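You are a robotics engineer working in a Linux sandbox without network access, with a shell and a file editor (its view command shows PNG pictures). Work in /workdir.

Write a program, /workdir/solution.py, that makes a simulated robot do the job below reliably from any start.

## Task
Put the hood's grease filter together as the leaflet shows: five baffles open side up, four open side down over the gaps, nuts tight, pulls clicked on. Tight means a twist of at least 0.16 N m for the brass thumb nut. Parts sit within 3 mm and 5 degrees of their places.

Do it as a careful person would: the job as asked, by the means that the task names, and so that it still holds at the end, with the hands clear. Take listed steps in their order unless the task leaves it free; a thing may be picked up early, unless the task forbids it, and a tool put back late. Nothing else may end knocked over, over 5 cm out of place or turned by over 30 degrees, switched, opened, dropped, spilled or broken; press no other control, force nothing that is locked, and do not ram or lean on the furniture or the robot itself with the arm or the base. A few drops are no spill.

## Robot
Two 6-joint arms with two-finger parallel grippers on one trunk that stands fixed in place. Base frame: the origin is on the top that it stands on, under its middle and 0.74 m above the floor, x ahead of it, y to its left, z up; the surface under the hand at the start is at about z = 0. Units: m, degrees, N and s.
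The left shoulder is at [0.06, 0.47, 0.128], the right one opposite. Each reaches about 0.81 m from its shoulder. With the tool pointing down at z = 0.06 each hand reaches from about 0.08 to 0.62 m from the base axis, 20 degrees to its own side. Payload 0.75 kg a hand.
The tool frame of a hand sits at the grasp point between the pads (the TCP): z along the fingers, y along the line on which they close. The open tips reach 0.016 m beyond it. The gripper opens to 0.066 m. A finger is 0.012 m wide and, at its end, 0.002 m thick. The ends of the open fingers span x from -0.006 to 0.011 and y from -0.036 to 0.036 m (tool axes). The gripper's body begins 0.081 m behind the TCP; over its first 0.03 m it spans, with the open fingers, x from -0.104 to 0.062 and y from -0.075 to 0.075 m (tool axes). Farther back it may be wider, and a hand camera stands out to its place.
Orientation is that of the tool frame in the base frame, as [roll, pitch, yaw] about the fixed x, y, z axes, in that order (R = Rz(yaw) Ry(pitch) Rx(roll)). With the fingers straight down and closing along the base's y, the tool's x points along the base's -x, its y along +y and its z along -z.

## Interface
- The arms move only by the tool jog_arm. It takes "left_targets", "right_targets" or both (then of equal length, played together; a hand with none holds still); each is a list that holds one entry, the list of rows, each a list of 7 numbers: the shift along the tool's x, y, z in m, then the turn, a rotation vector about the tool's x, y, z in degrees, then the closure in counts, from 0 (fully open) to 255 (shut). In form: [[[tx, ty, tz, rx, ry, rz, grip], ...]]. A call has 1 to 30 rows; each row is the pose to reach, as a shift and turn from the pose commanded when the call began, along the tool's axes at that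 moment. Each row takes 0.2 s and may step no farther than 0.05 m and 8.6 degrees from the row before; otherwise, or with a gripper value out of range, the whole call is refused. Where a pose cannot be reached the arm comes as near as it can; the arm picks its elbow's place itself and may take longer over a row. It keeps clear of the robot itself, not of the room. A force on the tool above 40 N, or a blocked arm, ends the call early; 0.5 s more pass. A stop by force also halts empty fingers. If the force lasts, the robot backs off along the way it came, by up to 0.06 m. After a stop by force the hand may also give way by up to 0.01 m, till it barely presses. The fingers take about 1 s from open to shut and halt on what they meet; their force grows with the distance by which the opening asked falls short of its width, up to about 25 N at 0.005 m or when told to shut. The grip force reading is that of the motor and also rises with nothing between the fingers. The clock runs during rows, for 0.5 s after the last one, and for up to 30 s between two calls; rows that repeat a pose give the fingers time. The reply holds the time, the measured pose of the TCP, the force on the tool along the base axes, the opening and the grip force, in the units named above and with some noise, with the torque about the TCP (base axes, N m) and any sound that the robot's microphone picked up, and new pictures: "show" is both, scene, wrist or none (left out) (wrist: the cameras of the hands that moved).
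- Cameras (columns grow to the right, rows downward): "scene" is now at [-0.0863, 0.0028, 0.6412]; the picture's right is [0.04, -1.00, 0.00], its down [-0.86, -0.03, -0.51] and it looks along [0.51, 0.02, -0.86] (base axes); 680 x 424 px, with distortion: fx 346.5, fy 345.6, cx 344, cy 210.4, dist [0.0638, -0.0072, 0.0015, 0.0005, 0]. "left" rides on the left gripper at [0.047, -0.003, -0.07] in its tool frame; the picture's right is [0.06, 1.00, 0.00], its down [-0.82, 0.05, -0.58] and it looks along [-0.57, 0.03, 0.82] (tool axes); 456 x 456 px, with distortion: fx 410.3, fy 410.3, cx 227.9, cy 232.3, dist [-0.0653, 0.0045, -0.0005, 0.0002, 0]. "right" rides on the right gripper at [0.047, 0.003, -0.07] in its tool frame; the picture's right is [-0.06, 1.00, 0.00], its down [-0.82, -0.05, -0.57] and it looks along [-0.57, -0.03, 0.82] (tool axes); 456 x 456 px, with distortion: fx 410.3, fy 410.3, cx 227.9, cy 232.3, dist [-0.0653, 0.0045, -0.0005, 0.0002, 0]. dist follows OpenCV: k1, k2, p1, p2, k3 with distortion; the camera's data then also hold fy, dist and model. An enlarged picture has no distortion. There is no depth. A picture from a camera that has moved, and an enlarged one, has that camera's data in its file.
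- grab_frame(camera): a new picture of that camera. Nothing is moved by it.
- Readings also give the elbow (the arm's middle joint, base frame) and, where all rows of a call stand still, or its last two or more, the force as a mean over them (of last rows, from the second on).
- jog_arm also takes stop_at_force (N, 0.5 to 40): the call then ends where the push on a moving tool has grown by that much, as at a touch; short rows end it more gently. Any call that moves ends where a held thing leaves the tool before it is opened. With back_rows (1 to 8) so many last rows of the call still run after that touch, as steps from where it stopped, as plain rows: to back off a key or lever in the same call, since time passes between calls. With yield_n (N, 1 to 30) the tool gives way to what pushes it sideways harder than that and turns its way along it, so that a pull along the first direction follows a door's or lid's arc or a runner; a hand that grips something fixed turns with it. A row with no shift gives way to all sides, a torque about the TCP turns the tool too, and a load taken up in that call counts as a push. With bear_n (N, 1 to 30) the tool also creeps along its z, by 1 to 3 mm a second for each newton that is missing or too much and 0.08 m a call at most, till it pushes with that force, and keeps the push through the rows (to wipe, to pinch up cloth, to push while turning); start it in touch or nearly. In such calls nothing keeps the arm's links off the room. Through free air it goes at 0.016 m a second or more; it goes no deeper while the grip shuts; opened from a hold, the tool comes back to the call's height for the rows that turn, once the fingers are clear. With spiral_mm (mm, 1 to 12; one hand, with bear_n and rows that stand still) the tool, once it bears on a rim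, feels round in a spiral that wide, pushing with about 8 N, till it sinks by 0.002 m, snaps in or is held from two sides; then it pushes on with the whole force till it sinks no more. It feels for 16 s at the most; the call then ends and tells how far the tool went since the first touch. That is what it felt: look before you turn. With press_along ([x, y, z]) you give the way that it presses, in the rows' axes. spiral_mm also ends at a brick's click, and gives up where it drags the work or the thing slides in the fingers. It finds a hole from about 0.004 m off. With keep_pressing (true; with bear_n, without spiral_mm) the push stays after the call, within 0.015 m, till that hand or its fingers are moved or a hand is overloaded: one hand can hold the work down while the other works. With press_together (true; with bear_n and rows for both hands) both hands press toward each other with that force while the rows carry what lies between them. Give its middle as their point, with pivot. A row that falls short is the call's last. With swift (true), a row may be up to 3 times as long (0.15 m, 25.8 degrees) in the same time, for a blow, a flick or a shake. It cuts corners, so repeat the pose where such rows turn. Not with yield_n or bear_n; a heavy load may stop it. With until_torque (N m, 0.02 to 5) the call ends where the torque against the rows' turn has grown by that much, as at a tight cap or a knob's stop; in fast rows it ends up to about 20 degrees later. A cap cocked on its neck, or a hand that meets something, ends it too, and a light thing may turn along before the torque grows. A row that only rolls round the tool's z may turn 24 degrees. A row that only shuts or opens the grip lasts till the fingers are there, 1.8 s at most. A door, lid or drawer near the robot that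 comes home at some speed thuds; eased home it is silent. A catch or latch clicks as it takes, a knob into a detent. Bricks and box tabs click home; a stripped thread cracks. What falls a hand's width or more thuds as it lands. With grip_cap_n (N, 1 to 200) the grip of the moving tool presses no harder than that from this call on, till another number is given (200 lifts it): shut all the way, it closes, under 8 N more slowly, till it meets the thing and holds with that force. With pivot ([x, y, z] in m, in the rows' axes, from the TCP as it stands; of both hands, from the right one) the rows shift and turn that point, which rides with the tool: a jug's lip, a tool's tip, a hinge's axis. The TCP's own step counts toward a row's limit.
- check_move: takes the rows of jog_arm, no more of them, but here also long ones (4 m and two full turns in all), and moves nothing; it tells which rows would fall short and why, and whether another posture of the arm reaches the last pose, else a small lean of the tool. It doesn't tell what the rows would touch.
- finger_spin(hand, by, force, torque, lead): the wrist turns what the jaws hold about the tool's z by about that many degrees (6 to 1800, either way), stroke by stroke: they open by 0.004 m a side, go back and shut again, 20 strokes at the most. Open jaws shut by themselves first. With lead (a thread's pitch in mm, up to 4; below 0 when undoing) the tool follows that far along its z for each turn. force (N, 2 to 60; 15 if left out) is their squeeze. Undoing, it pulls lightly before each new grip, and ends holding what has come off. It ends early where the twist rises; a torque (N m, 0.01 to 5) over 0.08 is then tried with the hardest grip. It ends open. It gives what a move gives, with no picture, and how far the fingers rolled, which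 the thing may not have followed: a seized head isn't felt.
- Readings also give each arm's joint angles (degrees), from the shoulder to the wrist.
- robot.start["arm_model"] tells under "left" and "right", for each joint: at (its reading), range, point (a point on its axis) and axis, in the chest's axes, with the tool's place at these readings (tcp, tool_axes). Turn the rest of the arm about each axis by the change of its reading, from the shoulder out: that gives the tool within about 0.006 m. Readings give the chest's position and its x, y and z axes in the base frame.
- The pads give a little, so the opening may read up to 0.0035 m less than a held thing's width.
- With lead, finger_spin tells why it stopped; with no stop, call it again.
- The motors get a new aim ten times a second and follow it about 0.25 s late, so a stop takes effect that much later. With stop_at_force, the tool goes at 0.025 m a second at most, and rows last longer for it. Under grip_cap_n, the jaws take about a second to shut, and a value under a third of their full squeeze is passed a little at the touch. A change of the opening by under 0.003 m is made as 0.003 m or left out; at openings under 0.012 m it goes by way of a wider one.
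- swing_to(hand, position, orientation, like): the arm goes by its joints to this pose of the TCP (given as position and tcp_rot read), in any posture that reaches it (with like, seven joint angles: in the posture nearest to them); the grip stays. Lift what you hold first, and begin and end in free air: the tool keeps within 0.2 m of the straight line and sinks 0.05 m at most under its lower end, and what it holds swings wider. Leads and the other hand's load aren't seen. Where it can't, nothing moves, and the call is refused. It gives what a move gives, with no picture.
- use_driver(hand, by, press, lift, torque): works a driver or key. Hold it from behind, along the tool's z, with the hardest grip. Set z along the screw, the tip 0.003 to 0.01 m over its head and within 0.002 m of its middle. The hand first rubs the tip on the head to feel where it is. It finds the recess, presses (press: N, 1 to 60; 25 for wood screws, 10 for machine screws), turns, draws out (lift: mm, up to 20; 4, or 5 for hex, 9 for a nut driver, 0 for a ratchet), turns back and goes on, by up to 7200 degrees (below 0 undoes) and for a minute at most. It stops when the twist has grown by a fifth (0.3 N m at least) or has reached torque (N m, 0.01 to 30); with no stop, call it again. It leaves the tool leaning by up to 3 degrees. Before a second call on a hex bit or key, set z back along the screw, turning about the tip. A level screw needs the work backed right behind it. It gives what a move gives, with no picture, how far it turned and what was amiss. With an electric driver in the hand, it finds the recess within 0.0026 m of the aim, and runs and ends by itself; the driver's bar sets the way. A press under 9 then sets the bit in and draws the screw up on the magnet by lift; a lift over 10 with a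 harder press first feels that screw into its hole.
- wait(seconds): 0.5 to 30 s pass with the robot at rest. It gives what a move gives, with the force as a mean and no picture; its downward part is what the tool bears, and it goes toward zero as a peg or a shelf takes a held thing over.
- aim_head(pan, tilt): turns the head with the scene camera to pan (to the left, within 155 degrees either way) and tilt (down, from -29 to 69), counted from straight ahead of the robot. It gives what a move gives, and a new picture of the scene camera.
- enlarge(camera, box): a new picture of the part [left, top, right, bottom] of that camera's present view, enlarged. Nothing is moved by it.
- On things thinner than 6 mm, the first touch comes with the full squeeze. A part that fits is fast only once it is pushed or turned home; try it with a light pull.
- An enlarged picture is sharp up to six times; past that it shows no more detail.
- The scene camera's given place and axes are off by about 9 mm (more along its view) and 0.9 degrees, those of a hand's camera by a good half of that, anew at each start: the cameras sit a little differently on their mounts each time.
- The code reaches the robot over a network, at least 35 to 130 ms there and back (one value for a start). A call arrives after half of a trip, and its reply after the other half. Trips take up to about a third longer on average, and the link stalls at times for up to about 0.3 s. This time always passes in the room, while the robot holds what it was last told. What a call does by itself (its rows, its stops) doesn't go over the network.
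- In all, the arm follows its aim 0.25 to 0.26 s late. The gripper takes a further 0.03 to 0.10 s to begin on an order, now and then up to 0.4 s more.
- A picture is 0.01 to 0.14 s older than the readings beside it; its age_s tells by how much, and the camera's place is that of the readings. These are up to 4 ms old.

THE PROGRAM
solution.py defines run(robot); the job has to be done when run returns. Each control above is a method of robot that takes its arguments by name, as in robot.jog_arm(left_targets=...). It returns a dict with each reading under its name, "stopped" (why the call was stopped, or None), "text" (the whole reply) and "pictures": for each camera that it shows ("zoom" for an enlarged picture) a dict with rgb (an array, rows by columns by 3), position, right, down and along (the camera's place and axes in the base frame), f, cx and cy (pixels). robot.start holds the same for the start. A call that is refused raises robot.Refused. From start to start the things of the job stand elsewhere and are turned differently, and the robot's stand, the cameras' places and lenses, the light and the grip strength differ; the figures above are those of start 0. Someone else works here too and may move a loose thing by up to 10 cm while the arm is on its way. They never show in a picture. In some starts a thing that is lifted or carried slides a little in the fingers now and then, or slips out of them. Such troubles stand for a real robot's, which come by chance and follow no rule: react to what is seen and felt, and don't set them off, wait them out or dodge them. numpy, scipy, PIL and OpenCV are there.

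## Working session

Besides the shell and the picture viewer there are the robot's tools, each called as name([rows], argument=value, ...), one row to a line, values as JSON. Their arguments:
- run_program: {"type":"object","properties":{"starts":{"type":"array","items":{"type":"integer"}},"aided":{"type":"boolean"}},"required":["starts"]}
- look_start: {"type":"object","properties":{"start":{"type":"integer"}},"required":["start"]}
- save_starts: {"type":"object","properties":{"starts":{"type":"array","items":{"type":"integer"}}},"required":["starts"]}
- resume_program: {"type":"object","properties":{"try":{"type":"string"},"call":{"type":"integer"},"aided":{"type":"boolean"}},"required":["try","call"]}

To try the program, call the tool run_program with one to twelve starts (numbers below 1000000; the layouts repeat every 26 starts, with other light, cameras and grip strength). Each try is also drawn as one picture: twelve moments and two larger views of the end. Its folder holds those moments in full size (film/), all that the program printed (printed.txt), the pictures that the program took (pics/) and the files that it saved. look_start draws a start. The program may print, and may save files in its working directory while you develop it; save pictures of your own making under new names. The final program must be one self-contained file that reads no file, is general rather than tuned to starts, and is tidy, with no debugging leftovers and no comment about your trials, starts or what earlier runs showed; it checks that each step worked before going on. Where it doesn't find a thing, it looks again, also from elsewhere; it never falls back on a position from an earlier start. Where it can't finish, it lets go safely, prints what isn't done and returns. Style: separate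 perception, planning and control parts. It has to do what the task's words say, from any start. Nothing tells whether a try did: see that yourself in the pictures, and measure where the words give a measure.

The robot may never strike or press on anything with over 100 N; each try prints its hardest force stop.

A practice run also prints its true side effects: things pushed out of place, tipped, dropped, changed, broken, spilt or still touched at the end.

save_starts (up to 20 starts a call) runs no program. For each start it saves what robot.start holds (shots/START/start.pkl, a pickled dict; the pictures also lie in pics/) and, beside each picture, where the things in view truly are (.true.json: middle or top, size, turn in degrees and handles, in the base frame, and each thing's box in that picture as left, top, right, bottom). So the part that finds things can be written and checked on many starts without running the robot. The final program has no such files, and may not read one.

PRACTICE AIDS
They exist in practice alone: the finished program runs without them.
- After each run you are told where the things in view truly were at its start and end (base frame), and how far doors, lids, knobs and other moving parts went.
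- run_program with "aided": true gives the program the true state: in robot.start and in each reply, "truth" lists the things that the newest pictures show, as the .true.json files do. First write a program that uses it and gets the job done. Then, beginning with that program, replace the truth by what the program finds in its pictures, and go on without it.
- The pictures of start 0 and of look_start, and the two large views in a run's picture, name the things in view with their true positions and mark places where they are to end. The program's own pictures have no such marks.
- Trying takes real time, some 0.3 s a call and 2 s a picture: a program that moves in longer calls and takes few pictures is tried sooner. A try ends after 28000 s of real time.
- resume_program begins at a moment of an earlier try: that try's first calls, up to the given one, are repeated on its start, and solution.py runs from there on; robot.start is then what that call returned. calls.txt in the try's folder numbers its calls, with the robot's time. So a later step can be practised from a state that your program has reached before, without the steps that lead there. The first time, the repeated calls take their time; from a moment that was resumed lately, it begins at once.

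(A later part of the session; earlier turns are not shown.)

```bash
cd /workdir; wc -l src/*.py dev/*.py; cat src/a_geometry.py src/b_models.py
```

```text
   219 src/a_geometry.py
   219 src/b_models.py
   205 src/c_fit.py
   178 src/d_belief.py
   210 src/e_eyes.py
   236 src/f_finder.py
   308 src/g_planner.py
   147 src/h_arm.py
   421 src/i_skills.py
   187 src/j_job.py
    51 dev/armfit.py
    22 dev/armfit2.py
     6 dev/build.py
    35 dev/cad.py
    20 dev/cad2.py
    35 dev/cad3.py
    45 dev/cad4.py
    10 dev/crop.py
     2 dev/devform.py
    10 dev/edit.py
    44 dev/exp9.py
    14 dev/fing.py
    15 dev/fing2.py
    46 dev/fing3.py
    43 dev/fing4.py
     9 dev/fr.py
   127 dev/helpers.py
    47 dev/lib0.py
     6 dev/load.py
    13 dev/meas0.py
    10 dev/mm.py
    33 dev/mock.py
    15 dev/mont.py
    15 dev/pm.py
    43 dev/reg.py
    23 dev/replay.py
    17 dev/stats.py
    13 dev/summ.py
     9 dev/t1.py
    14 dev/t10.py
    23 dev/t11.py
    16 dev/t12.py
    17 dev/t13.py
    26 dev/t2.py
    24 dev/t22.py
    24 dev/t3.py
    16 dev/t4.py
    22 dev/t5.py
    29 dev/t6.py
    36 dev/t7.py
    31 dev/t8.py
    11 dev/t9.py
    26 dev/x.py
  3423 total
"""Assembles the cooker hood's grease filter with two arms.

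The file has five parts: geometry, part models, perception, control and planning.
Lengths are in metres, angles in radians unless a name says otherwise, and a pose is a 4 x 4 matrix.
"""
import copy
import functools
import itertools
import math

import cv2
import numpy as np
from scipy.optimize import linear_sum_assignment
from scipy.spatial import ConvexHull
from scipy.spatial.transform import Rotation

MM = 0.001
DEG = math.pi / 180
X, Y, Z = np.eye(3)
SIDES = ("left", "right")


# ======================================================================================
# Geometry
# ======================================================================================

def rot(vector):
    """Rotation matrix of a rotation vector."""
    return cv2.Rodrigues(np.asarray(vector, float))[0]


def rotvec(matrix):
    return Rotation.from_matrix(matrix[:3, :3]).as_rotvec()


def pose(position=(0, 0, 0), rotation=None):
    result = np.eye(4)
    result[:3, 3] = position
    if rotation is not None:
        result[:3, :3] = rotation[:3, :3]
    return result


def shift(x=0.0, y=0.0, z=0.0):
    return pose((x, y, z))


def turn(axis, angle):
    return pose(rotation=rot(np.asarray(axis) * angle))


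def flat(x, y, z, yaw):
    return pose((x, y, z), rot(Z * yaw))


def inv(t):
    return pose(-t[:3, :3].T @ t[:3, 3], t[:3, :3].T)


def nudge(six):
    """The small pose given by a shift and a rotation vector."""
    return pose(six[:3], rot(six[3:6]))


def offset(t):
    """Shift and rotation vector of a pose."""
    return np.r_[t[:3, 3], rotvec(t)]


def moved(t, six):
    """The pose shifted and turned about its own origin, along the world's axes."""
    return pose(t[:3, 3] + six[:3], rot(six[3:6]) @ t[:3, :3])


def gap(start, end):
    """What `moved` needs to get from one pose to the other."""
    return np.r_[end[:3, 3] - start[:3, 3], rotvec(end[:3, :3] @ start[:3, :3].T)]


def between(start, end, share):
    return moved(start, gap(start, end) * share)


def about(point, t):
    """The same motion, with its turn made about a point."""
    return pose(point) @ t @ pose(-np.asarray(point))


def carry(t, points):
    """Points moved by a pose, or by each of a stack of poses."""
    return np.asarray(points, float) @ np.swapaxes(t[..., :3, :3], -1, -2) + t[..., None, :3, 3]


def norm(vector):
    return float(np.linalg.norm(vector))


def unit(vector):
    return np.asarray(vector, float) / norm(vector)


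def wrap(angle, period=2 * math.pi):
    return (angle + period / 2) % period - period / 2


def heading(t):
    """Direction of a pose's x axis, seen from above."""
    return math.atan2(t[1, 0], t[0, 0])


def spread(shift_mm, turn_deg):
    """Six standard deviations; each argument is one number or three."""
    return np.r_[np.ones(3) * shift_mm * MM, np.ones(3) * turn_deg * DEG]


def box(x, y, z):
    return np.array(list(itertools.product(x, y, z)), float)


def lathe(profile, x=0.0, y=0.0, sides=24):
    """Corners of an upright round body with the given (radius, height) rings."""
    angles = np.arange(sides) * 2 * math.pi / sides
    return np.array([[x + r * math.cos(a), y + r * math.sin(a), z] for r, z in profile for a in angles])


class Shape:
    """A union of convex solids (given by their corners, in mm), with points sampled along its edges."""

    def __init__(self, solids, holes=(), step=2.0):
        hulls = [ConvexHull(np.asarray(corners) * MM) for corners in solids]
        faces = [np.unique(hull.equations.round(7), axis=0) for hull in hulls]
        self.solids = [(planes, hull.points[hull.vertices]) for planes, hull in zip(faces, hulls)]
        self.corners = np.vstack([corners for _, corners in self.solids])
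        self.triangles = np.vstack([hull.points[hull.simplices] for hull in hulls])
        self.planes = np.vstack(faces)
        self.first_plane = np.cumsum([0] + [len(f) for f in faces[:-1]])
        edges = [edge for hull in hulls for edge in self._hull_edges(hull, step * MM)]
        edges += [self._hole_edge(*hole) for hole in holes]
        points, tangents, side_a, side_b, kind = (np.concatenate(column) for column in zip(*edges))
        edge = np.concatenate([np.full(len(e[0]), i) for i, e in enumerate(edges)])
        keep = (kind == self.RIM) | self._on_outline(points, tangents, kind)
        self.points, self.tangents, self.kind, self.edge = points[keep], tangents[keep], kind[keep], edge[keep]
        self.side_a, self.side_b = side_a[keep], side_b[keep]

    CREASE, ROUND, RIM = 0, 1, 2

    def _hull_edges(self, hull, step):
        for i, (triangle, neighbours) in enumerate(zip(hull.simplices, hull.neighbors)):
            for k, j in enumerate(neighbours):
                a, b = hull.equations[i, :3], hull.equations[j, :3]
                if j < i or a @ b > 0.9999:
                    continue
                start, end = hull.points[np.delete(triangle, k)]
                count = max(1, round(norm(end - start) / step))
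                points = start + np.outer((np.arange(count) + 0.5) / count, end - start)
                kind = self.ROUND if a @ b > math.cos(32 * DEG) else self.CREASE
                yield (points, *(np.tile(v, (count, 1)) for v in (unit(end - start), a, b)), np.full(count, kind))

    def _hole_edge(self, x, y, z, radius, facing):
        angles = np.arange(16) * math.pi / 8
        tangents = np.c_[-np.sin(angles), np.cos(angles), np.zeros(16)]
        normals = np.tile(Z * facing, (16, 1))
        return lathe([(radius, z)], x, y, 16) * MM, tangents, normals, normals, np.full(16, self.RIM)

    def _on_outline(self, points, tangents, kind):
        """False where an edge of one solid is buried in the union or lies in one of its faces."""
        u = np.cross(tangents, unit([0.31, 0.57, 0.76]))
        u /= np.linalg.norm(u, axis=1, keepdims=True)
        v = np.cross(tangents, u)
        angles = np.arange(12) * math.pi / 6 + 0.05
        filled = sum((self.distance(points + 0.1 * MM * (u * math.cos(a) + v * math.sin(a))) < 0).astype(int)
                     for a in angles)
        return np.where(kind == self.ROUND, filled <= 6, (filled != 6) & (filled < 12))

    def joined(self, pieces):
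        """The edges and faces of this shape together with those of other (shape, pose) pieces."""
        whole = copy.copy(self)
        for shape, place in pieces:
            rotation, normals = place[:3, :3].T, shape.planes[:, :3] @ place[:3, :3].T
            added = dict(points=carry(place, shape.points), tangents=shape.tangents @ rotation,
                         side_a=shape.side_a @ rotation, side_b=shape.side_b @ rotation,
                         kind=shape.kind, edge=shape.edge + whole.edge.max() + 1,
                         planes=np.c_[normals, shape.planes[:, 3] - normals @ place[:3, 3]],
                         first_plane=shape.first_plane + len(whole.planes))
            for name, values in added.items():
                setattr(whole, name, np.concatenate([getattr(whole, name), values]))
        return whole

    @functools.cache
    def skin(self, step):
        """The corners, and points all over the surface about a step apart."""
        points = []
        for a, b, c in self.triangles:
            shares = np.linspace(0, 1, math.ceil(2 * max(norm(b - a), norm(c - a), norm(c - b)) / step) + 1)
            u, v = (grid.reshape(-1, 1) for grid in np.meshgrid(shares, shares))
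            points.append(a + u * (b - a) + u * v * (c - b))
        points = np.vstack(points)
        return np.vstack([self.corners, points[np.unique(points // step, axis=0, return_index=True)[1]]])

    def distance(self, points):
        """A lower bound of the distance from the surface; negative inside."""
        heights = points @ self.planes[:, :3].T + self.planes[:, 3]
        return np.maximum.reduceat(heights, self.first_plane, axis=1).min(axis=1)

    def hides(self, eye, points, margin=-0.12 * MM):
        """Whether the shape, grown by the margin, lies between the eye and each point."""
        at_eye = self.planes[:, :3] @ eye + self.planes[:, 3] - margin
        slope = (points - eye) @ self.planes[:, :3].T
        slope[np.abs(slope) < 1e-12] = 1e-12
        crossing = -at_eye / slope
        enter = np.maximum.reduceat(np.where(slope < 0, crossing, 0.0), self.first_plane, axis=1)
        leave = np.minimum.reduceat(np.where(slope > 0, crossing, 1.0), self.first_plane, axis=1)
        return (np.maximum(enter, 0.0) < np.minimum(leave, 1.0)).any(axis=1)

    def facing(self, eye):
        """Indices of the edge points that can show to an eye, before hiding is considered."""
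        towards = eye - self.points
        a, b = (towards * self.side_a).sum(axis=1) > 0, (towards * self.side_b).sum(axis=1) > 0
        return np.flatnonzero(np.where(self.kind == self.ROUND, a != b, a | b))
# ======================================================================================
# Models of the parts and of the robot
# ======================================================================================

def frame_solids():
    """The frame, with its origin on the table under its middle and x along the baffles."""
    for s in (1, -1):
        yield box((s * 106.7, s * 136), (-144, 144), (0, 28))
        yield box((-106.7, 106.7), (s * 126.2, s * 144), (0, 28))
        yield box((s * 89, s * 106.7), (-126.2, 126.2), (0, 4))
        yield lathe([(3, 28), (3, 38)], 0, s * 135, 16)
        for y in (-100, 100):
            yield lathe([(3, 28), (3, 49)], s * 121, y, 16)
        for k in range(-4, 5):
            y, foot = 24 * k, 21.7 if k % 2 else 4
            yield np.vstack([box((s * 99, s * 106.7), (y - 2.75, y + 2.75), (foot, 25)),
                             box((s * 100.5, s * 106.7), (y - 1.2, y + 1.2), (28.1,))])
            if k % 2:
                yield box((s * 91, s * 106.7), (y - 5.8, y + 5.8), (4, foot))


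def baffle_solids():
    """A baffle with its open side up: two walls and a web with a notch in each end."""
    yield box((-97.3, 97.3), (-3.3, 3.3), (-7, -6))
    for s in (1, -1):
        yield box((-105, 105), (s * 15, s * 16), (-7, 7))
        yield box((-105, 105), (s * 3.3, s * 15), (-7, -6))


FRAME = Shape(frame_solids())
BAFFLE = Shape(baffle_solids())
BAR = Shape([box((-144, 144), (-18, 18), (-3, 3))],
            holes=[(x, 0, 3 * face, 3.35, face) for x in (-100, 100) for face in (1, -1)])
NUT = Shape([lathe([(12.7, -3.2), (12.7, 5.5), (11.75, 6.5)]), lathe([(8, -6.5), (8, -3.2)])],
            holes=[(0, 0, 6.5, 3.2, 1), (0, 0, -6.5, 3.2, -1)])
PULL = Shape([lathe([(12.3, 1), (12.3, 9.5), (10, 12.3), (7, 13.6), (3, 14)]), lathe([(5.7, -3), (5.7, 1)]),
              lathe([(7.8, -14), (7.8, -8), (5.7, -3)])])
LEAFLET = Shape([[(x, y, z) for y in (-210, 210) for x, z in ((0, 0), (102, 279), (104, 0))]], step=6)
BACKDROP = Shape([[(x, y, z) for y in (-222, 222) for x, z in ((-10, 0), (95, 290), (170, 290), (170, 0))],
                  box((165, 400), (-900, 900), (0, 900))], step=300)
MAT = Shape([box((-152, 152), (-149, 149), (0, 9))], step=4)
BAR_RESTS = Shape([box((x - 7, x + 7), (-23, 23), (-12, -3)) for x in (-60, 60)], step=50)

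HOUSING, CAMERA_MOUNT = box((-32, 32), (-75, 75), (-115, -81)), box((32, 62), (-15, 15), (-110, -58))
GRIPPER = Shape([HOUSING, CAMERA_MOUNT, box((-104, -32), (-25, 25), (-111, -81)),
                 box((-126, -32), (-25, 25), (-150, -111)), box((-35, 35), (-35, 35), (-235, -115))], step=12)
LINK = Shape([box((-32, 32), (-28, 28), (0, 300))], step=30)
ARM_BASE = Shape([np.vstack([box((-103, 103), (-43, 43), (0, 12)), box((-43, 43), (-103, 103), (0, 12))]),
                  lathe([(70, 0), (70, 170)], sides=12), box((-205, 0), (-70, 70), (0, 70))], step=100)
HEAD_POLE = Shape([lathe([(55, 0), (55, 700)], sides=12)], step=300)
FINGER_TIP = 18 * MM
FINGER_MIDDLE = 4 * MM
PINCH = np.array([FINGER_MIDDLE, 0, FINGER_TIP - 6 * MM])
FULL_OPENING = 66 * MM


@functools.cache
def fingers(opening_mm):
    sections = ((18, (-1.3, 9.2), (0, 1.5)), (-50, (-25.5, 25), (6.8, 25)), (-81, (-25.5, 28), (10, 34)))
    return Shape([[(x, s * (opening_mm / 2 + y), z) for z, xs, ys in sections for x in xs for y in ys]
                  for s in (1, -1)], step=8)


@functools.cache
def finger_faces(opening_mm):
    """The outlines of the fingers' inner faces, which the hand's own camera sees."""
    corners = ((-1.3, -0.1, 16), (9.2, -0.1, 16), (20.3, 7, -50), (-25.5, 6.7, -50))
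    return Shape([[(x, s * (opening_mm / 2 + y), z) for x, y, z in corners] for s in (1, -1)])


@functools.cache
def hand_probes(opening_mm):
    """Points all over the fingers and the gripper; those near the fingertips lie closer together."""
    fine = fingers(opening_mm).skin(4 * MM)
    return np.vstack([fine[fine[:, 2] > -28 * MM], fingers(opening_mm).skin(20 * MM), GRIPPER.skin(25 * MM)])


HAND_CORNERS = np.vstack([HOUSING * MM, CAMERA_MOUNT * MM, fingers(40).corners])


class Kind:
    """A sort of thing: its shape, the turns that leave it unchanged, how it can lie, and how it can be held.

    A grip is the tool's pose in the part's axes; the fingers close along the part's y, over `width`.
    `ends` are the points by which a misfit is measured, and `outlines` the rectangles that it shows from above.
    """

    def __init__(self, name, count, shape, symmetries, rests, ends, outlines=(), width=0.0, mass=0.0, grips=()):
        self.name, self.count, self.shape, self.width, self.mass = name, count, shape, width * MM, mass
        self.symmetries, self.rests, self.grips = np.array(symmetries), rests, np.array(grips)
        self.ends, self.outlines = np.array(ends) * MM, np.array(outlines) * MM
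        self.is_round, self.is_long = not outlines, bool(outlines and mass)

    def resting(self, rest, x, y, level, yaw=0.0):
        """The pose in which it lies in this way on a level surface."""
        return flat(x, y, level - carry(rest, self.shape.corners)[:, 2].min(), yaw) @ rest


def grip_at(x, z, depth, approach_deg):
    """The grip whose fingertips reach `depth` beyond a point of the part (mm), coming from that far off its z."""
    return (shift(x * MM, 0, z * MM) @ turn(Y, math.pi + approach_deg * DEG)
            @ shift(-FINGER_MIDDLE, 0, depth * MM - FINGER_TIP))


def both_ends(x):
    return [(-x, 0, 0), (x, 0, 0)]


UPRIGHT, INVERTED = np.eye(4), turn(X, math.pi)
SPINS = [turn(Z, k * 15 * DEG) for k in range(24)]
HALF_TURNS = SPINS[::12]
LEANS, ALL_ROUND = range(-30, 31, 10), np.arange(-180, 180, 7.5)

FRAMES = Kind("frame", 1, FRAME, [UPRIGHT], [UPRIGHT], both_ends(121), [(272, 288), (213.4, 252.4)], width=36.5,
              grips=[flat(-117.7 * MM, y * MM, 0, yaw * DEG) @ grip_at(0, 23, 6, lean)
                     for y in (-48, 0, 48) for yaw in (90, -90) for lean in LEANS])
MATS = Kind("mat", 2, MAT, HALF_TURNS, [UPRIGHT], both_ends(150), [(304, 298)])
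LEAFLETS = Kind("leaflet", 1, LEAFLET, [UPRIGHT], [UPRIGHT], both_ends(50), [(104, 420)])
BAFFLES = Kind("baffle", 9, BAFFLE, HALF_TURNS, [UPRIGHT, INVERTED], both_ends(105), [(210, 32)], width=32, mass=0.05,
               grips=[grip_at(x, 0, 5, side + lean) for side in (0, 180) for x in range(-75, 76, 15) for lean in LEANS])
BARS = Kind("clamp bar", 2, BAR, HALF_TURNS + [s @ INVERTED for s in HALF_TURNS], [UPRIGHT], both_ends(100),
            [(288, 36)], width=36, mass=0.15, grips=[grip_at(x, 0, 4.5, lean) for x in (-36, 0, 36) for lean in LEANS])
NUTS = Kind("thumb nut", 4, NUT, SPINS, [UPRIGHT, INVERTED] + [s @ turn(Y, 55 * DEG) for s in SPINS[::3]],
            [(0, 0, -6.5)], width=25, mass=0.03, grips=[grip_at(0, 0.5, 5, approach) for approach in ALL_ROUND])
PULLS = Kind("pull", 2, PULL, SPINS, [UPRIGHT, INVERTED] + [s @ turn(Y, 90 * DEG) for s in SPINS[::3]],
             [(0, 0, -14)], width=24, mass=0.01, grips=[grip_at(0, 5, 7, approach) for approach in ALL_ROUND])
KINDS = (FRAMES, LEAFLETS, BARS, MATS, BAFFLES, NUTS, PULLS)


class Seat:
    """A part's place in the frame.

    Merely laid on, the part rests `proud` above it. From `entry` above that, it may meet the frame on its way down.
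    If it stays more than `caught` too high, it has come to rest on something else.
    """

    def __init__(self, name, kind, place_mm, rotation, entry_mm, caught_mm, proud_mm=0.0):
        self.name, self.kind = name, kind
        self.entry, self.caught, self.proud = entry_mm * MM, caught_mm * MM, proud_mm * MM
        self.place = pose(np.array(place_mm) * MM, rotation)
        self.thing, self.done, self.turns = None, False, 0.0

    def above(self, height):
        """The part's pose in the frame's axes, this far above where it rests when laid on."""
        return shift(z=self.proud + height) @ self.place

    def admits(self, aside, above):
        """Whether a part that is this far off lies in the seat."""
        return aside < max(self.caught, 4 * MM) and above < self.caught

    def take(self, thing):
        """Notes that a part lies in the seat. That is all, unless it has to be fastened."""
        self.thing, self.done = thing, not self.proud


def leaflet_steps():
    """The seats of each step of the leaflet, in its order."""
    return [[Seat("lower baffle", BAFFLES, (0, y, 11), UPRIGHT, 24, 9) for y in range(-96, 97, 48)],
            [Seat("upper baffle", BAFFLES, (0, y, 17), INVERTED, 19, 3.5) for y in range(-72, 73, 48)],
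            [Seat("clamp bar", BARS, (x, 0, 31), turn(Z, 90 * DEG), 21, 4.5) for x in (-121, 121)],
            [Seat("thumb nut", NUTS, (x, y, 40.5), UPRIGHT, 8.5, 4, 6.5) for x in (-121, 121) for y in (-100, 100)],
            [Seat("pull", PULLS, (0, y, 42), UPRIGHT, 9, 4, 1) for y in (-135, 135)]]


class Linkage:
    """An arm's geometry. Its joints are waist, shoulder, elbow, forearm roll, wrist pitch and wrist roll."""

    UPPER_ARM, FOREARM, HAND = 0.3059, 0.3, 0.2
    WAIST_INWARD, WAIST_OUTWARD = 75.5 * DEG, 63.5 * DEG
    STRAIGHTEST, WELL_BENT = 16 * DEG, 34 * DEG

    def __init__(self, shoulder):
        self.shoulder = np.asarray(shoulder, float)
        self.outward = math.copysign(1, shoulder[1])
        waist = sorted([self.outward * self.WAIST_OUTWARD, -self.outward * self.WAIST_INWARD])
        self.lowest = np.r_[waist[0], -88 * DEG, self.STRAIGHTEST, np.radians([-170, 14, -172])]
        self.highest = np.r_[waist[1], np.radians([78, 162, 170, 122, 172])]

    def links(self, joints):
        """Poses of the upper arm at the shoulder, the forearm at the elbow, and the tool."""
        waist, shoulder, elbow, twist, pitch, roll = joints
        upper = rot(Z * waist) @ rot(Y * shoulder)
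        fore = upper @ rot(Y * elbow)
        hand = fore @ rot(Z * twist) @ rot(Y * pitch) @ rot(Z * roll)
        middle = self.shoulder + self.UPPER_ARM * upper[:, 2]
        return (pose(self.shoulder, upper), pose(middle, fore),
                pose(middle + self.FOREARM * fore[:, 2] + self.HAND * hand[:, 2], hand))

    def tool(self, joints):
        return self.links(joints)[2]

    def solve(self, tool):
        """Joint angles, elbow up, for a tool pose or a stack of them; the elbow is straight if it is too far."""
        x, y, z = np.moveaxis(tool[..., :3, 3] - self.HAND * tool[..., :3, 2] - self.shoulder, -1, 0)
        a, b = self.UPPER_ARM, self.FOREARM
        waist = np.arctan2(y, x)
        elbow = np.arccos(np.clip((x * x + y * y + z * z - a * a - b * b) / (2 * a * b), -1, 1))
        shoulder = np.arctan2(np.hypot(x, y), z) - np.arctan2(b * np.sin(elbow), a + b * np.cos(elbow))
        outward = np.stack([np.cos(waist), np.sin(waist), 0 * waist], axis=-1)
        c, s = np.cos(shoulder + elbow)[..., None], np.sin(shoulder + elbow)[..., None]
        m = np.stack([c * outward - s * Z, np.cross(Z, outward), s * outward + c * Z], axis=-2) @ tool[..., :3, :3]
        return np.stack([waist, shoulder, elbow, np.arctan2(m[..., 1, 2], m[..., 0, 2]),
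                         np.arccos(np.clip(m[..., 2, 2], -1, 1)), np.arctan2(m[..., 2, 1], -m[..., 2, 0])], axis=-1)

    def leeway(self, joints):
        """How far each joint is from the nearer end of its range."""
        return np.minimum(joints - self.lowest, self.highest - joints)

    def weight_torques(self, joints, load):
        """What the arm's own weight and a load at the fingers (kg) ask of each joint, in N m."""
        upper, fore, tool = self.links(joints)
        elbow, tip = fore[:3, 3], tool[:3, 3]
        wrist = tip - self.HAND * tool[:3, 2]
        masses = [(0.8, (self.shoulder + elbow) / 2), (0.9, (elbow + wrist) / 2), (0.9, (wrist + tip) / 2), (load, tip)]
        pitch_axis = fore[:3, :3] @ rot(Z * joints[3]) @ Y
        axes = [(self.shoulder, upper[:3, 1], 0), (elbow, upper[:3, 1], 1), (wrist, fore[:3, 2], 2), (wrist, pitch_axis, 2)]
        torques = [sum(9.81 * mass * np.cross(Z, centre - point) @ axis for mass, centre in masses[first:])
                   for point, axis, first in axes]
        return np.r_[0.0, torques, 0.0]
```

```bash
cd /workdir; cat src/c_fit.py src/d_belief.py
```

```text
# ======================================================================================
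# Perception: fitting shapes to pictures
# ======================================================================================

def edge_field(log_picture):
    """Edge strength between 0 and 1 at each pixel, as a vector at twice the angle of the edge's normal."""
    smooth = cv2.GaussianBlur(log_picture, (0, 0), 0.9)
    gx, gy = (cv2.Sobel(smooth, cv2.CV_32F, dx, 1 - dx, scale=0.125) for dx in (1, 0))
    xx, yy, xy = (cv2.GaussianBlur((a * b).mean(axis=2), (0, 0), 0.9) for a, b in ((gx, gx), (gy, gy), (gx, gy)))
    floor = 4 * float(np.median(xx + yy)) + 0.012 ** 2
    return np.dstack([xx - yy, 2 * xy]) / (xx + yy + floor)[..., None]


class View:
    """One picture with its lens and the camera pose that the robot reports for it."""

    def __init__(self, picture):
        self.rgb = np.ascontiguousarray(picture["rgb"])
        self.size = np.array(self.rgb.shape[1::-1])
        self.focal = np.array([picture["f"], picture.get("fy", picture["f"])], float)
        self.centre = np.array([picture["cx"], picture["cy"]], float) - 0.5
        self.lens = np.array(picture.get("dist", np.zeros(5)), float)
        axes = np.c_[picture["right"], picture["down"], picture["along"]]
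        self.reported = pose(picture["position"], Rotation.from_matrix(axes).as_matrix())
        self.log = np.log(self.rgb.astype(np.float32) + 20.0)
        self._maps = {}

    def project(self, points):
        """Pixels of points given in the camera's axes."""
        xy = points[:, :2] / np.maximum(points[:, 2:], 1e-3)
        if self.lens.any():
            k1, k2, p1, p2, _ = self.lens
            x, y = np.clip(xy, -2.0, 2.0).T
            r2 = x * x + y * y
            radial = 1 + k1 * r2 + k2 * r2 * r2
            xy = np.c_[x * radial + 2 * p1 * x * y + p2 * (r2 + 2 * x * x),
                       y * radial + 2 * p2 * x * y + p1 * (r2 + 2 * y * y)]
        return xy * self.focal + self.centre

    def rays(self, pixels):
        """Directions, in the camera's axes, of the given pixels."""
        matrix = np.array([[self.focal[0], 0, self.centre[0]], [0, self.focal[1], self.centre[1]], [0, 0, 1]])
        xy = cv2.undistortPoints(np.asarray(pixels, float).reshape(-1, 1, 2), matrix, self.lens).reshape(-1, 2)
        return np.c_[xy, np.ones(len(xy))]

    def contains(self, pixels, border=3):
        return ((pixels >= border) & (pixels <= self.size - 1 - border)).all(axis=1)

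    def edge_map(self, blur):
        if 0 not in self._maps:
            self._maps[0] = edge_field(self.log)
        if blur not in self._maps:
            self._maps[blur] = cv2.GaussianBlur(self._maps[0], (0, 0), blur)
        return self._maps[blur]

    def edge_profiles(self, pixels, normals, reach):
        """Strength of steps and thin lines across each pixel, at half-pixel offsets along its normal."""
        across = np.arange(-reach - 3, reach + 3.1, 0.5)
        along = np.array([-2.0, -1.0, 0.0, 1.0, 2.0])
        grid = (pixels[:, None, None] + across[None, None, :, None] * normals[:, None, None]
                + along[None, :, None, None] * (normals[:, ::-1] * [-1, 1])[:, None, None])
        grid = grid.reshape(len(pixels), -1, 2).astype(np.float32)
        values = cv2.remap(self.log, grid, None, cv2.INTER_LINEAR, borderMode=cv2.BORDER_REPLICATE)
        values = values.reshape(len(pixels), len(along), -1, 3).mean(axis=1)
        s = np.arange(-3, 3.1, 0.5) / 0.9
        odd, even = s * np.exp(-s * s / 2), (1 - s * s) * np.exp(-s * s / 2)
        even -= even.mean()
        windows = np.lib.stride_tricks.sliding_window_view(values, len(s), axis=1)
        energy = (windows @ odd) ** 2 + 0.8 * (windows @ even) ** 2
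        return across[6:-6], np.sqrt(energy.mean(axis=2)) / odd.clip(0).sum()


class Fit:
    """Lays the edges of a shape on a picture.

    `place` gives the shape's pose in the camera's axes from six unknowns of zero mean and unit deviation, and
    `blockers` gives from them the (shape, pose, margin) of whatever may hide it. `support` is the share of the
    edges that were found, `extent` tells how much of the shape was in sight, and `merit` weighs both for
    comparing fits. `pinned` is the support of the edges that run across the shape's length, if enough of them show.
    Given a pose to `start` from, it only refines that.
    """

    MOST_POINTS, BY_CHANCE = 500, 0.38

    def __init__(self, view, shape, place, blockers, start=None):
        self.view, self.shape, self.place, self.blockers = view, shape, place, blockers
        self.unknowns, self.information = np.zeros(6), np.zeros((6, 6))
        self.support = self.extent = self.pinned = 0.0
        if start is not None:
            back = inv(place(self.unknowns))
            slopes = np.array([offset(back @ place(step)) for step in np.eye(6)])
            self.unknowns = np.linalg.lstsq(slopes.T, offset(back @ start), rcond=None)[0]
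        elif self._choose():
            self._search()
        if self._choose():
            for reach in (5, 4, 3, 2, 2, 2):
                self._refine(reach)
            across = self.weight * (np.abs(shape.tangents[self.chosen, 0]) < 0.7)
            self.pinned = self.found @ across / across.sum() if across.sum() > 5 else 0.0
        self.merit = (self.support - self.BY_CHANCE) * self.extent - 0.7 * float(self.unknowns @ self.unknowns)
        self.fitted = place(self.unknowns)

    def _in_picture(self, in_camera):
        """The edge points that face the camera and lie in its picture, their pixels and their directions there."""
        shape, view = self.shape, self.view
        index = shape.facing(inv(in_camera)[:3, 3])
        points = carry(in_camera, shape.points[index])
        pixels = view.project(points)
        ahead = view.project(points + MM * shape.tangents[index] @ in_camera[:3, :3].T) - pixels
        good = view.contains(pixels) & (points[:, 2] > 0.02)
        good &= np.linalg.norm(ahead, axis=1) > 0.3 * MM * view.focal[0] / np.maximum(points[:, 2], 0.02)
        return index[good], pixels[good], np.arctan2(ahead[good, 1], ahead[good, 0])

    def _unhidden(self, in_camera, index):
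        """Which of these edge points are hidden neither by the shape itself nor by anything else."""
        points = self.shape.points[index]
        shown = ~self.shape.hides(inv(in_camera)[:3, 3], points)
        for other, placed, margin in self.in_the_way:
            to_other = inv(placed)
            shown[shown] = ~other.hides(to_other[:3, 3], carry(to_other @ in_camera, points[shown]), margin)
        return shown

    def _choose(self):
        """Picks the edge points that should be visible, and tells whether there are enough."""
        in_camera, self.in_the_way = self.place(self.unknowns), self.blockers(self.unknowns)
        index, pixels, angles = self._in_picture(in_camera)
        cells = np.c_[pixels // 5, angles % math.pi // 0.8, self.shape.edge[index]]
        index = index[np.unique(cells, axis=0, return_index=True)[1]]
        index = np.random.default_rng(0).permutation(index)[:3 * self.MOST_POINTS]
        self.chosen = index[self._unhidden(in_camera, index)][:self.MOST_POINTS]
        edges = self.shape.edge[self.chosen]
        self.weight = np.bincount(edges, minlength=1)[edges] ** -0.4
        self.extent = float(self.weight.sum())
        return len(self.chosen) >= 6

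    def best_slide(self):
        """The fitted pose, slid along the shape's length to where it matches the picture best."""
        weights, scores = np.bincount(self.shape.edge)[self.shape.edge] ** -0.4, []
        for coarse in np.arange(-64, 65, 8) * MM:
            in_camera = self.fitted @ shift(coarse)
            index, _, angles = self._in_picture(in_camera)
            shown = self._unhidden(in_camera, index)
            index, angles = index[shown], angles[shown]
            for fine in np.arange(-4, 4, 0.5) * MM if len(index) else ():
                pixels = self.view.project(carry(in_camera @ shift(fine), self.shape.points[index]))
                field = cv2.remap(self.view.edge_map(1.0), pixels[None].astype(np.float32), None, cv2.INTER_LINEAR)[0]
                strength = -field[:, 0] * np.cos(2 * angles) - field[:, 1] * np.sin(2 * angles)
                score = weights[index] @ ((strength - 0.3) * self.view.contains(pixels))
                scores.append((score - abs(coarse + fine) / (30 * MM), coarse + fine))
        return self.fitted @ shift(max(scores, default=(0, 0))[1])

    def pixels(self, unknowns, ahead=0.0):
        points = self.shape.points[self.chosen] + ahead * self.shape.tangents[self.chosen]
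        return self.view.project(carry(self.place(unknowns), points))

    def _linearise(self):
        """Pixels of the chosen points, their edge normals, and how the pixels move with the unknowns."""
        pixels = self.pixels(self.unknowns)
        along = self.pixels(self.unknowns, 0.1 * MM) - pixels
        normals = along[:, ::-1] * [-1, 1] / (np.linalg.norm(along, axis=1, keepdims=True) + 1e-12)
        slopes = np.stack([self.pixels(self.unknowns + step) - pixels for step in np.eye(6) * 0.01], axis=2) / 0.01
        return pixels, normals, slopes

    def _search(self, tries=1200):
        """Coarse to fine random search for the place where most edge points meet edges of their direction."""
        random = np.random.default_rng(1)
        pixels, normals, slopes = self._linearise()
        nx, ny = normals.T
        direction = (np.c_[nx * nx - ny * ny, 2 * nx * ny] * self.weight[:, None] / self.extent).astype(np.float32)
        slopes = slopes.reshape(-1, 6)
        gains, modes = np.linalg.eigh(2 * slopes.T @ slopes / len(slopes))
        gains = np.sqrt(gains.clip(1e-9))

        def scores(steps, blur):
            grid = (pixels.ravel() + steps @ slopes.T).astype(np.float32).reshape(len(steps), -1, 2)
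            found = cv2.remap(self.view.edge_map(blur), grid, None, cv2.INTER_LINEAR).reshape(len(steps), -1)
            return found @ direction.ravel() * max(1.0, blur / 2) - 0.004 * (steps ** 2).sum(axis=1)

        steps = np.vstack([np.zeros(6), random.normal(size=(2 * tries, 6))])
        for blur in [b for b in (14, 9, 6, 4, 4, 2.5, 2.5) if b < 0.45 * gains.max()] + [1.5, 1.5, 1.0]:
            best = steps[np.argsort(-scores(steps, blur))[:tries // 20]]
            parents = best[(len(best) * random.random(tries) ** 2).astype(int)]
            scale = np.minimum(0.6, blur / gains) * random.uniform(0.2, 1.1, (tries, 1))
            steps = np.vstack([best, parents + (random.normal(size=parents.shape) * scale) @ modes.T])
        self.unknowns = steps[np.argmax(scores(steps, 1.0))]

    def _refine(self, reach):
        """One robust least-squares step towards the nearest strong edges."""
        pixels, normals, slopes = self._linearise()
        offsets, strength = self.view.edge_profiles(pixels, normals, reach + 1)
        middle = strength[:, 1:-1]
        peak = (middle >= strength[:, :-2]) & (middle > strength[:, 2:])
        merit = peak * middle / (middle + 0.08) * np.exp(-0.5 * (offsets[1:-1] / (0.7 * reach)) ** 2)
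        row, best = np.arange(len(pixels)), merit.argmax(axis=1)
        before, at, after = (strength[row, best + k] for k in range(3))
        misses = offsets[best + 1] + 0.25 * ((before - after) / (before - 2 * at + after - 1e-9)).clip(-1, 1)
        weights = self.weight * peak[row, best] * at ** 2 / (at ** 2 + 0.045 ** 2) * self.view.contains(pixels, 1)
        self.found = weights * (np.abs(misses) < 1.6) / self.weight
        self.support = float(self.found @ self.weight / self.extent)
        rows, step = np.einsum("ni,nik->nk", normals, slopes), np.zeros(6)
        for _ in range(4):
            robust = weights / (1 + ((misses - rows @ step) / (0.45 * reach)) ** 2) / 1.3 ** 2
            self.information = rows.T @ (rows * robust[:, None])
            step = np.linalg.solve(self.information + np.eye(6), rows.T @ (robust * misses) - self.unknowns)
        self.unknowns = self.unknowns + step
# ======================================================================================
# Perception: what the robot believes about itself and the things
# ======================================================================================

class Belief:
    """A Kalman filter over the small errors of every calibration and pose, kept in blocks of six."""

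    def __init__(self):
        self.mean, self.covariance = np.zeros(0), np.zeros((0, 0))

    def add(self, deviations):
        block = np.arange(6) + len(self.mean)
        self.mean, self.covariance = np.pad(self.mean, (0, 6)), np.pad(self.covariance, (0, 6))
        self.loosen(block, deviations)
        return block

    def loosen(self, block, deviations, axes=np.eye(3)):
        """Adds doubt along and about the given axes."""
        modes = np.kron(np.eye(2), axes) * deviations
        self.covariance[np.ix_(block, block)] += modes @ modes.T

    def fade(self, block, keep, deviations):
        """Keeps a share of what is known of a block and replaces the rest by fresh uncertainty."""
        self.mean[block] *= keep
        self.covariance[block] *= keep
        self.covariance[:, block] *= keep
        self.loosen(block, deviations * math.sqrt(1 - keep ** 2))

    def modes(self, body, other):
        """The six independent changes of the state that make up the doubt about one body's pose in another's axes."""
        index = np.union1d(body.unknowns, other.unknowns)
        back = inv(inv(other.pose()) @ body.pose())
        slopes = np.zeros((6, len(self.mean)))
        for i in index:
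            state = self.mean.copy()
            state[i] += 1e-5
            slopes[:, i] = offset(back @ inv(other.pose(state)) @ body.pose(state)) * [1, 1, 1, 0.1, 0.1, 0.1] / 1e-5
        variances, directions = np.linalg.eigh(slopes @ self.covariance @ slopes.T)
        return self.covariance @ slopes.T @ directions / np.sqrt(variances.clip(1e-14))

    def fit(self, view, camera, body, shape, blockers, start=None):
        """Fits a body's shape to a picture, within the present doubt.

        `blockers` gives, for a state, the (shape, pose, margin) of whatever may hide the body.
        """
        modes = self.modes(body, camera)

        def place(unknowns):
            state = self.mean + modes @ unknowns
            return inv(camera.pose(state)) @ body.pose(state)

        def in_the_way(unknowns):
            state = self.mean + modes @ unknowns
            to_camera = inv(camera.pose(state))
            return [(other, to_camera @ placed, margin) for other, placed, margin in blockers(state)]

        fit = Fit(view, shape, place, in_the_way, start)
        fit.modes = modes
        return fit

    def accept(self, fit):
        self.mean = self.mean + fit.modes @ fit.unknowns
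        self.covariance -= fit.modes @ (np.eye(6) - np.linalg.inv(np.eye(6) + fit.information)) @ fit.modes.T


class Body:
    """Something whose pose, on a parent or in the room, is known up to one block of the belief."""

    def __init__(self, belief, parent, nominal, deviations):
        self.belief, self.parent, self.nominal = belief, parent, nominal
        self.block = belief.add(deviations)

    def put(self, parent, nominal, deviations):
        """Starts afresh from a pose in the parent's axes."""
        self.parent, self.nominal = parent, nominal
        self.belief.fade(self.block, 0.0, deviations)

    def loosen(self, deviations):
        """Adds doubt along and about its own axes."""
        self.belief.loosen(self.block, deviations)

    def slip(self, distance):
        """Moves it along its own x axis."""
        self.nominal = pose(self.local()[:3, 0] * distance) @ self.nominal

    @property
    def unknowns(self):
        return np.r_[self.block, self.parent.unknowns] if self.parent else self.block

    def local(self, state=None):
        return self.nominal @ nudge((self.belief.mean if state is None else state)[self.block])

    def pose(self, state=None):
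        return self.parent.pose(state) @ self.local(state) if self.parent else self.local(state)


class Hand:
    """Where an arm's tool truly is, given what its motors read: the arm's base, its joints' zeros and its
    camera all sit a little off, and some slack changes with the posture."""

    SLACK = np.radians([0.07, 0.08, 0.08, 0.15, 0.15, 0.15])

    def __init__(self, belief, side, start):
        self.belief, self.side = belief, side
        shoulder = np.add(start["chest position"], start["arm_model"][side]["point"][1])
        self.linkage = Linkage(shoulder)
        self.base = Body(belief, None, pose(shoulder), spread(5, 0.4))
        self.zeros = belief.add(np.radians([1.5, 1.5, 1.5, 3.5, 2.5, 3.5]))
        self.slack = belief.add(self.SLACK)
        self.camera = Body(belief, self, np.eye(4), spread((3, 3, 6), 0.35))
        self.unknowns = np.r_[self.base.block, self.zeros, self.slack]
        self.mounts = []
        self.joints = None
        self.read(start)

    def read(self, reply):
        """Takes over the readings of a reply."""
        angles = Rotation.from_euler("xyz", reply[self.side + "_tcp_rot"], degrees=True)
        self.reading = pose(reply[self.side + "_position"], angles.as_matrix())
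        self.opening = reply[self.side + "_gripper_width"]
        self._move_to(self.linkage.solve(self.reading))

    def read_view(self, view):
        """Takes the posture from the pose that came with the hand's picture, which is finer than the reading."""
        self.mounts.append(offset(inv(self.reading) @ view.reported))
        self.camera.nominal = nudge(np.median(self.mounts, axis=0))
        self._move_to(self.linkage.solve(view.reported @ inv(self.camera.nominal)))

    def _move_to(self, joints):
        if self.joints is not None:
            self.belief.fade(self.slack, math.exp(-norm(joints - self.joints) / (40 * DEG)), self.SLACK)
        self.joints = joints

    def _stand(self, state):
        return self.base.pose(state) @ pose(-self.linkage.shoulder)

    def links(self, joints, state=None):
        """True poses of the upper arm, the forearm and the tool at these readings."""
        state = self.belief.mean if state is None else state
        stand = self._stand(state)
        return [stand @ link for link in self.linkage.links(joints + state[self.zeros] + state[self.slack])]

    def pose(self, state=None):
        return self.links(self.joints, state)[2]

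    def solids(self, joints, state=None):
        """The (shape, pose) of the arm's pieces, with the fingers first."""
        upper, fore, tool = self.links(joints, state)
        return [(fingers(round(self.opening / MM)), tool), (GRIPPER, tool), (LINK, fore), (LINK, upper)]

    def joints_for(self, target):
        """The readings at which the tool truly has this pose (or each of a stack), whether or not they are possible."""
        state = self.belief.mean
        joints = self.linkage.solve(inv(self._stand(state)) @ target)
        joints = np.where(joints[..., 2:3] == 0, joints, joints - state[self.zeros] - state[self.slack])
        return wrap(joints)

    def leeway(self, target):
        """How far each joint stays inside its range at this pose, or at each of a stack."""
        return self.linkage.leeway(self.joints_for(target))

    def leaned(self, target, ease=0.0):
        """The pose, leaning about the fingertips towards the shoulder as far as is needed to reach it.

        It leans by up to `ease` to keep the elbow well bent, since a straight arm is a soft one.
        """
        if self.joints_for(target)[2] > (Linkage.WELL_BENT if ease else Linkage.STRAIGHTEST):
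            return target
        axis = unit(np.cross(-target[:3, 2], self.linkage.shoulder - target[:3, 3]))
        tips, angles = carry(target, [PINCH])[0], np.arange(0, 50, 0.25) * DEG
        poses = np.array([about(tips, turn(axis, angle)) @ target for angle in angles])
        return poses[np.argmax(self.joints_for(poses)[:, 2] > np.where(angles < ease, Linkage.WELL_BENT, Linkage.STRAIGHTEST))]

    def upright(self, point, roll=0.0):
        """The tool's pose with the fingertips round a point, as upright as can be, at this reading of its roll."""
        tool = self.leaned(pose(point + FINGER_TIP * Z, turn(Y, math.pi)), 5 * DEG)
        tool = self.links(np.r_[self.joints_for(tool)[:5], roll])[2]
        return pose(point - FINGER_TIP * tool[:3, 2], tool)
```

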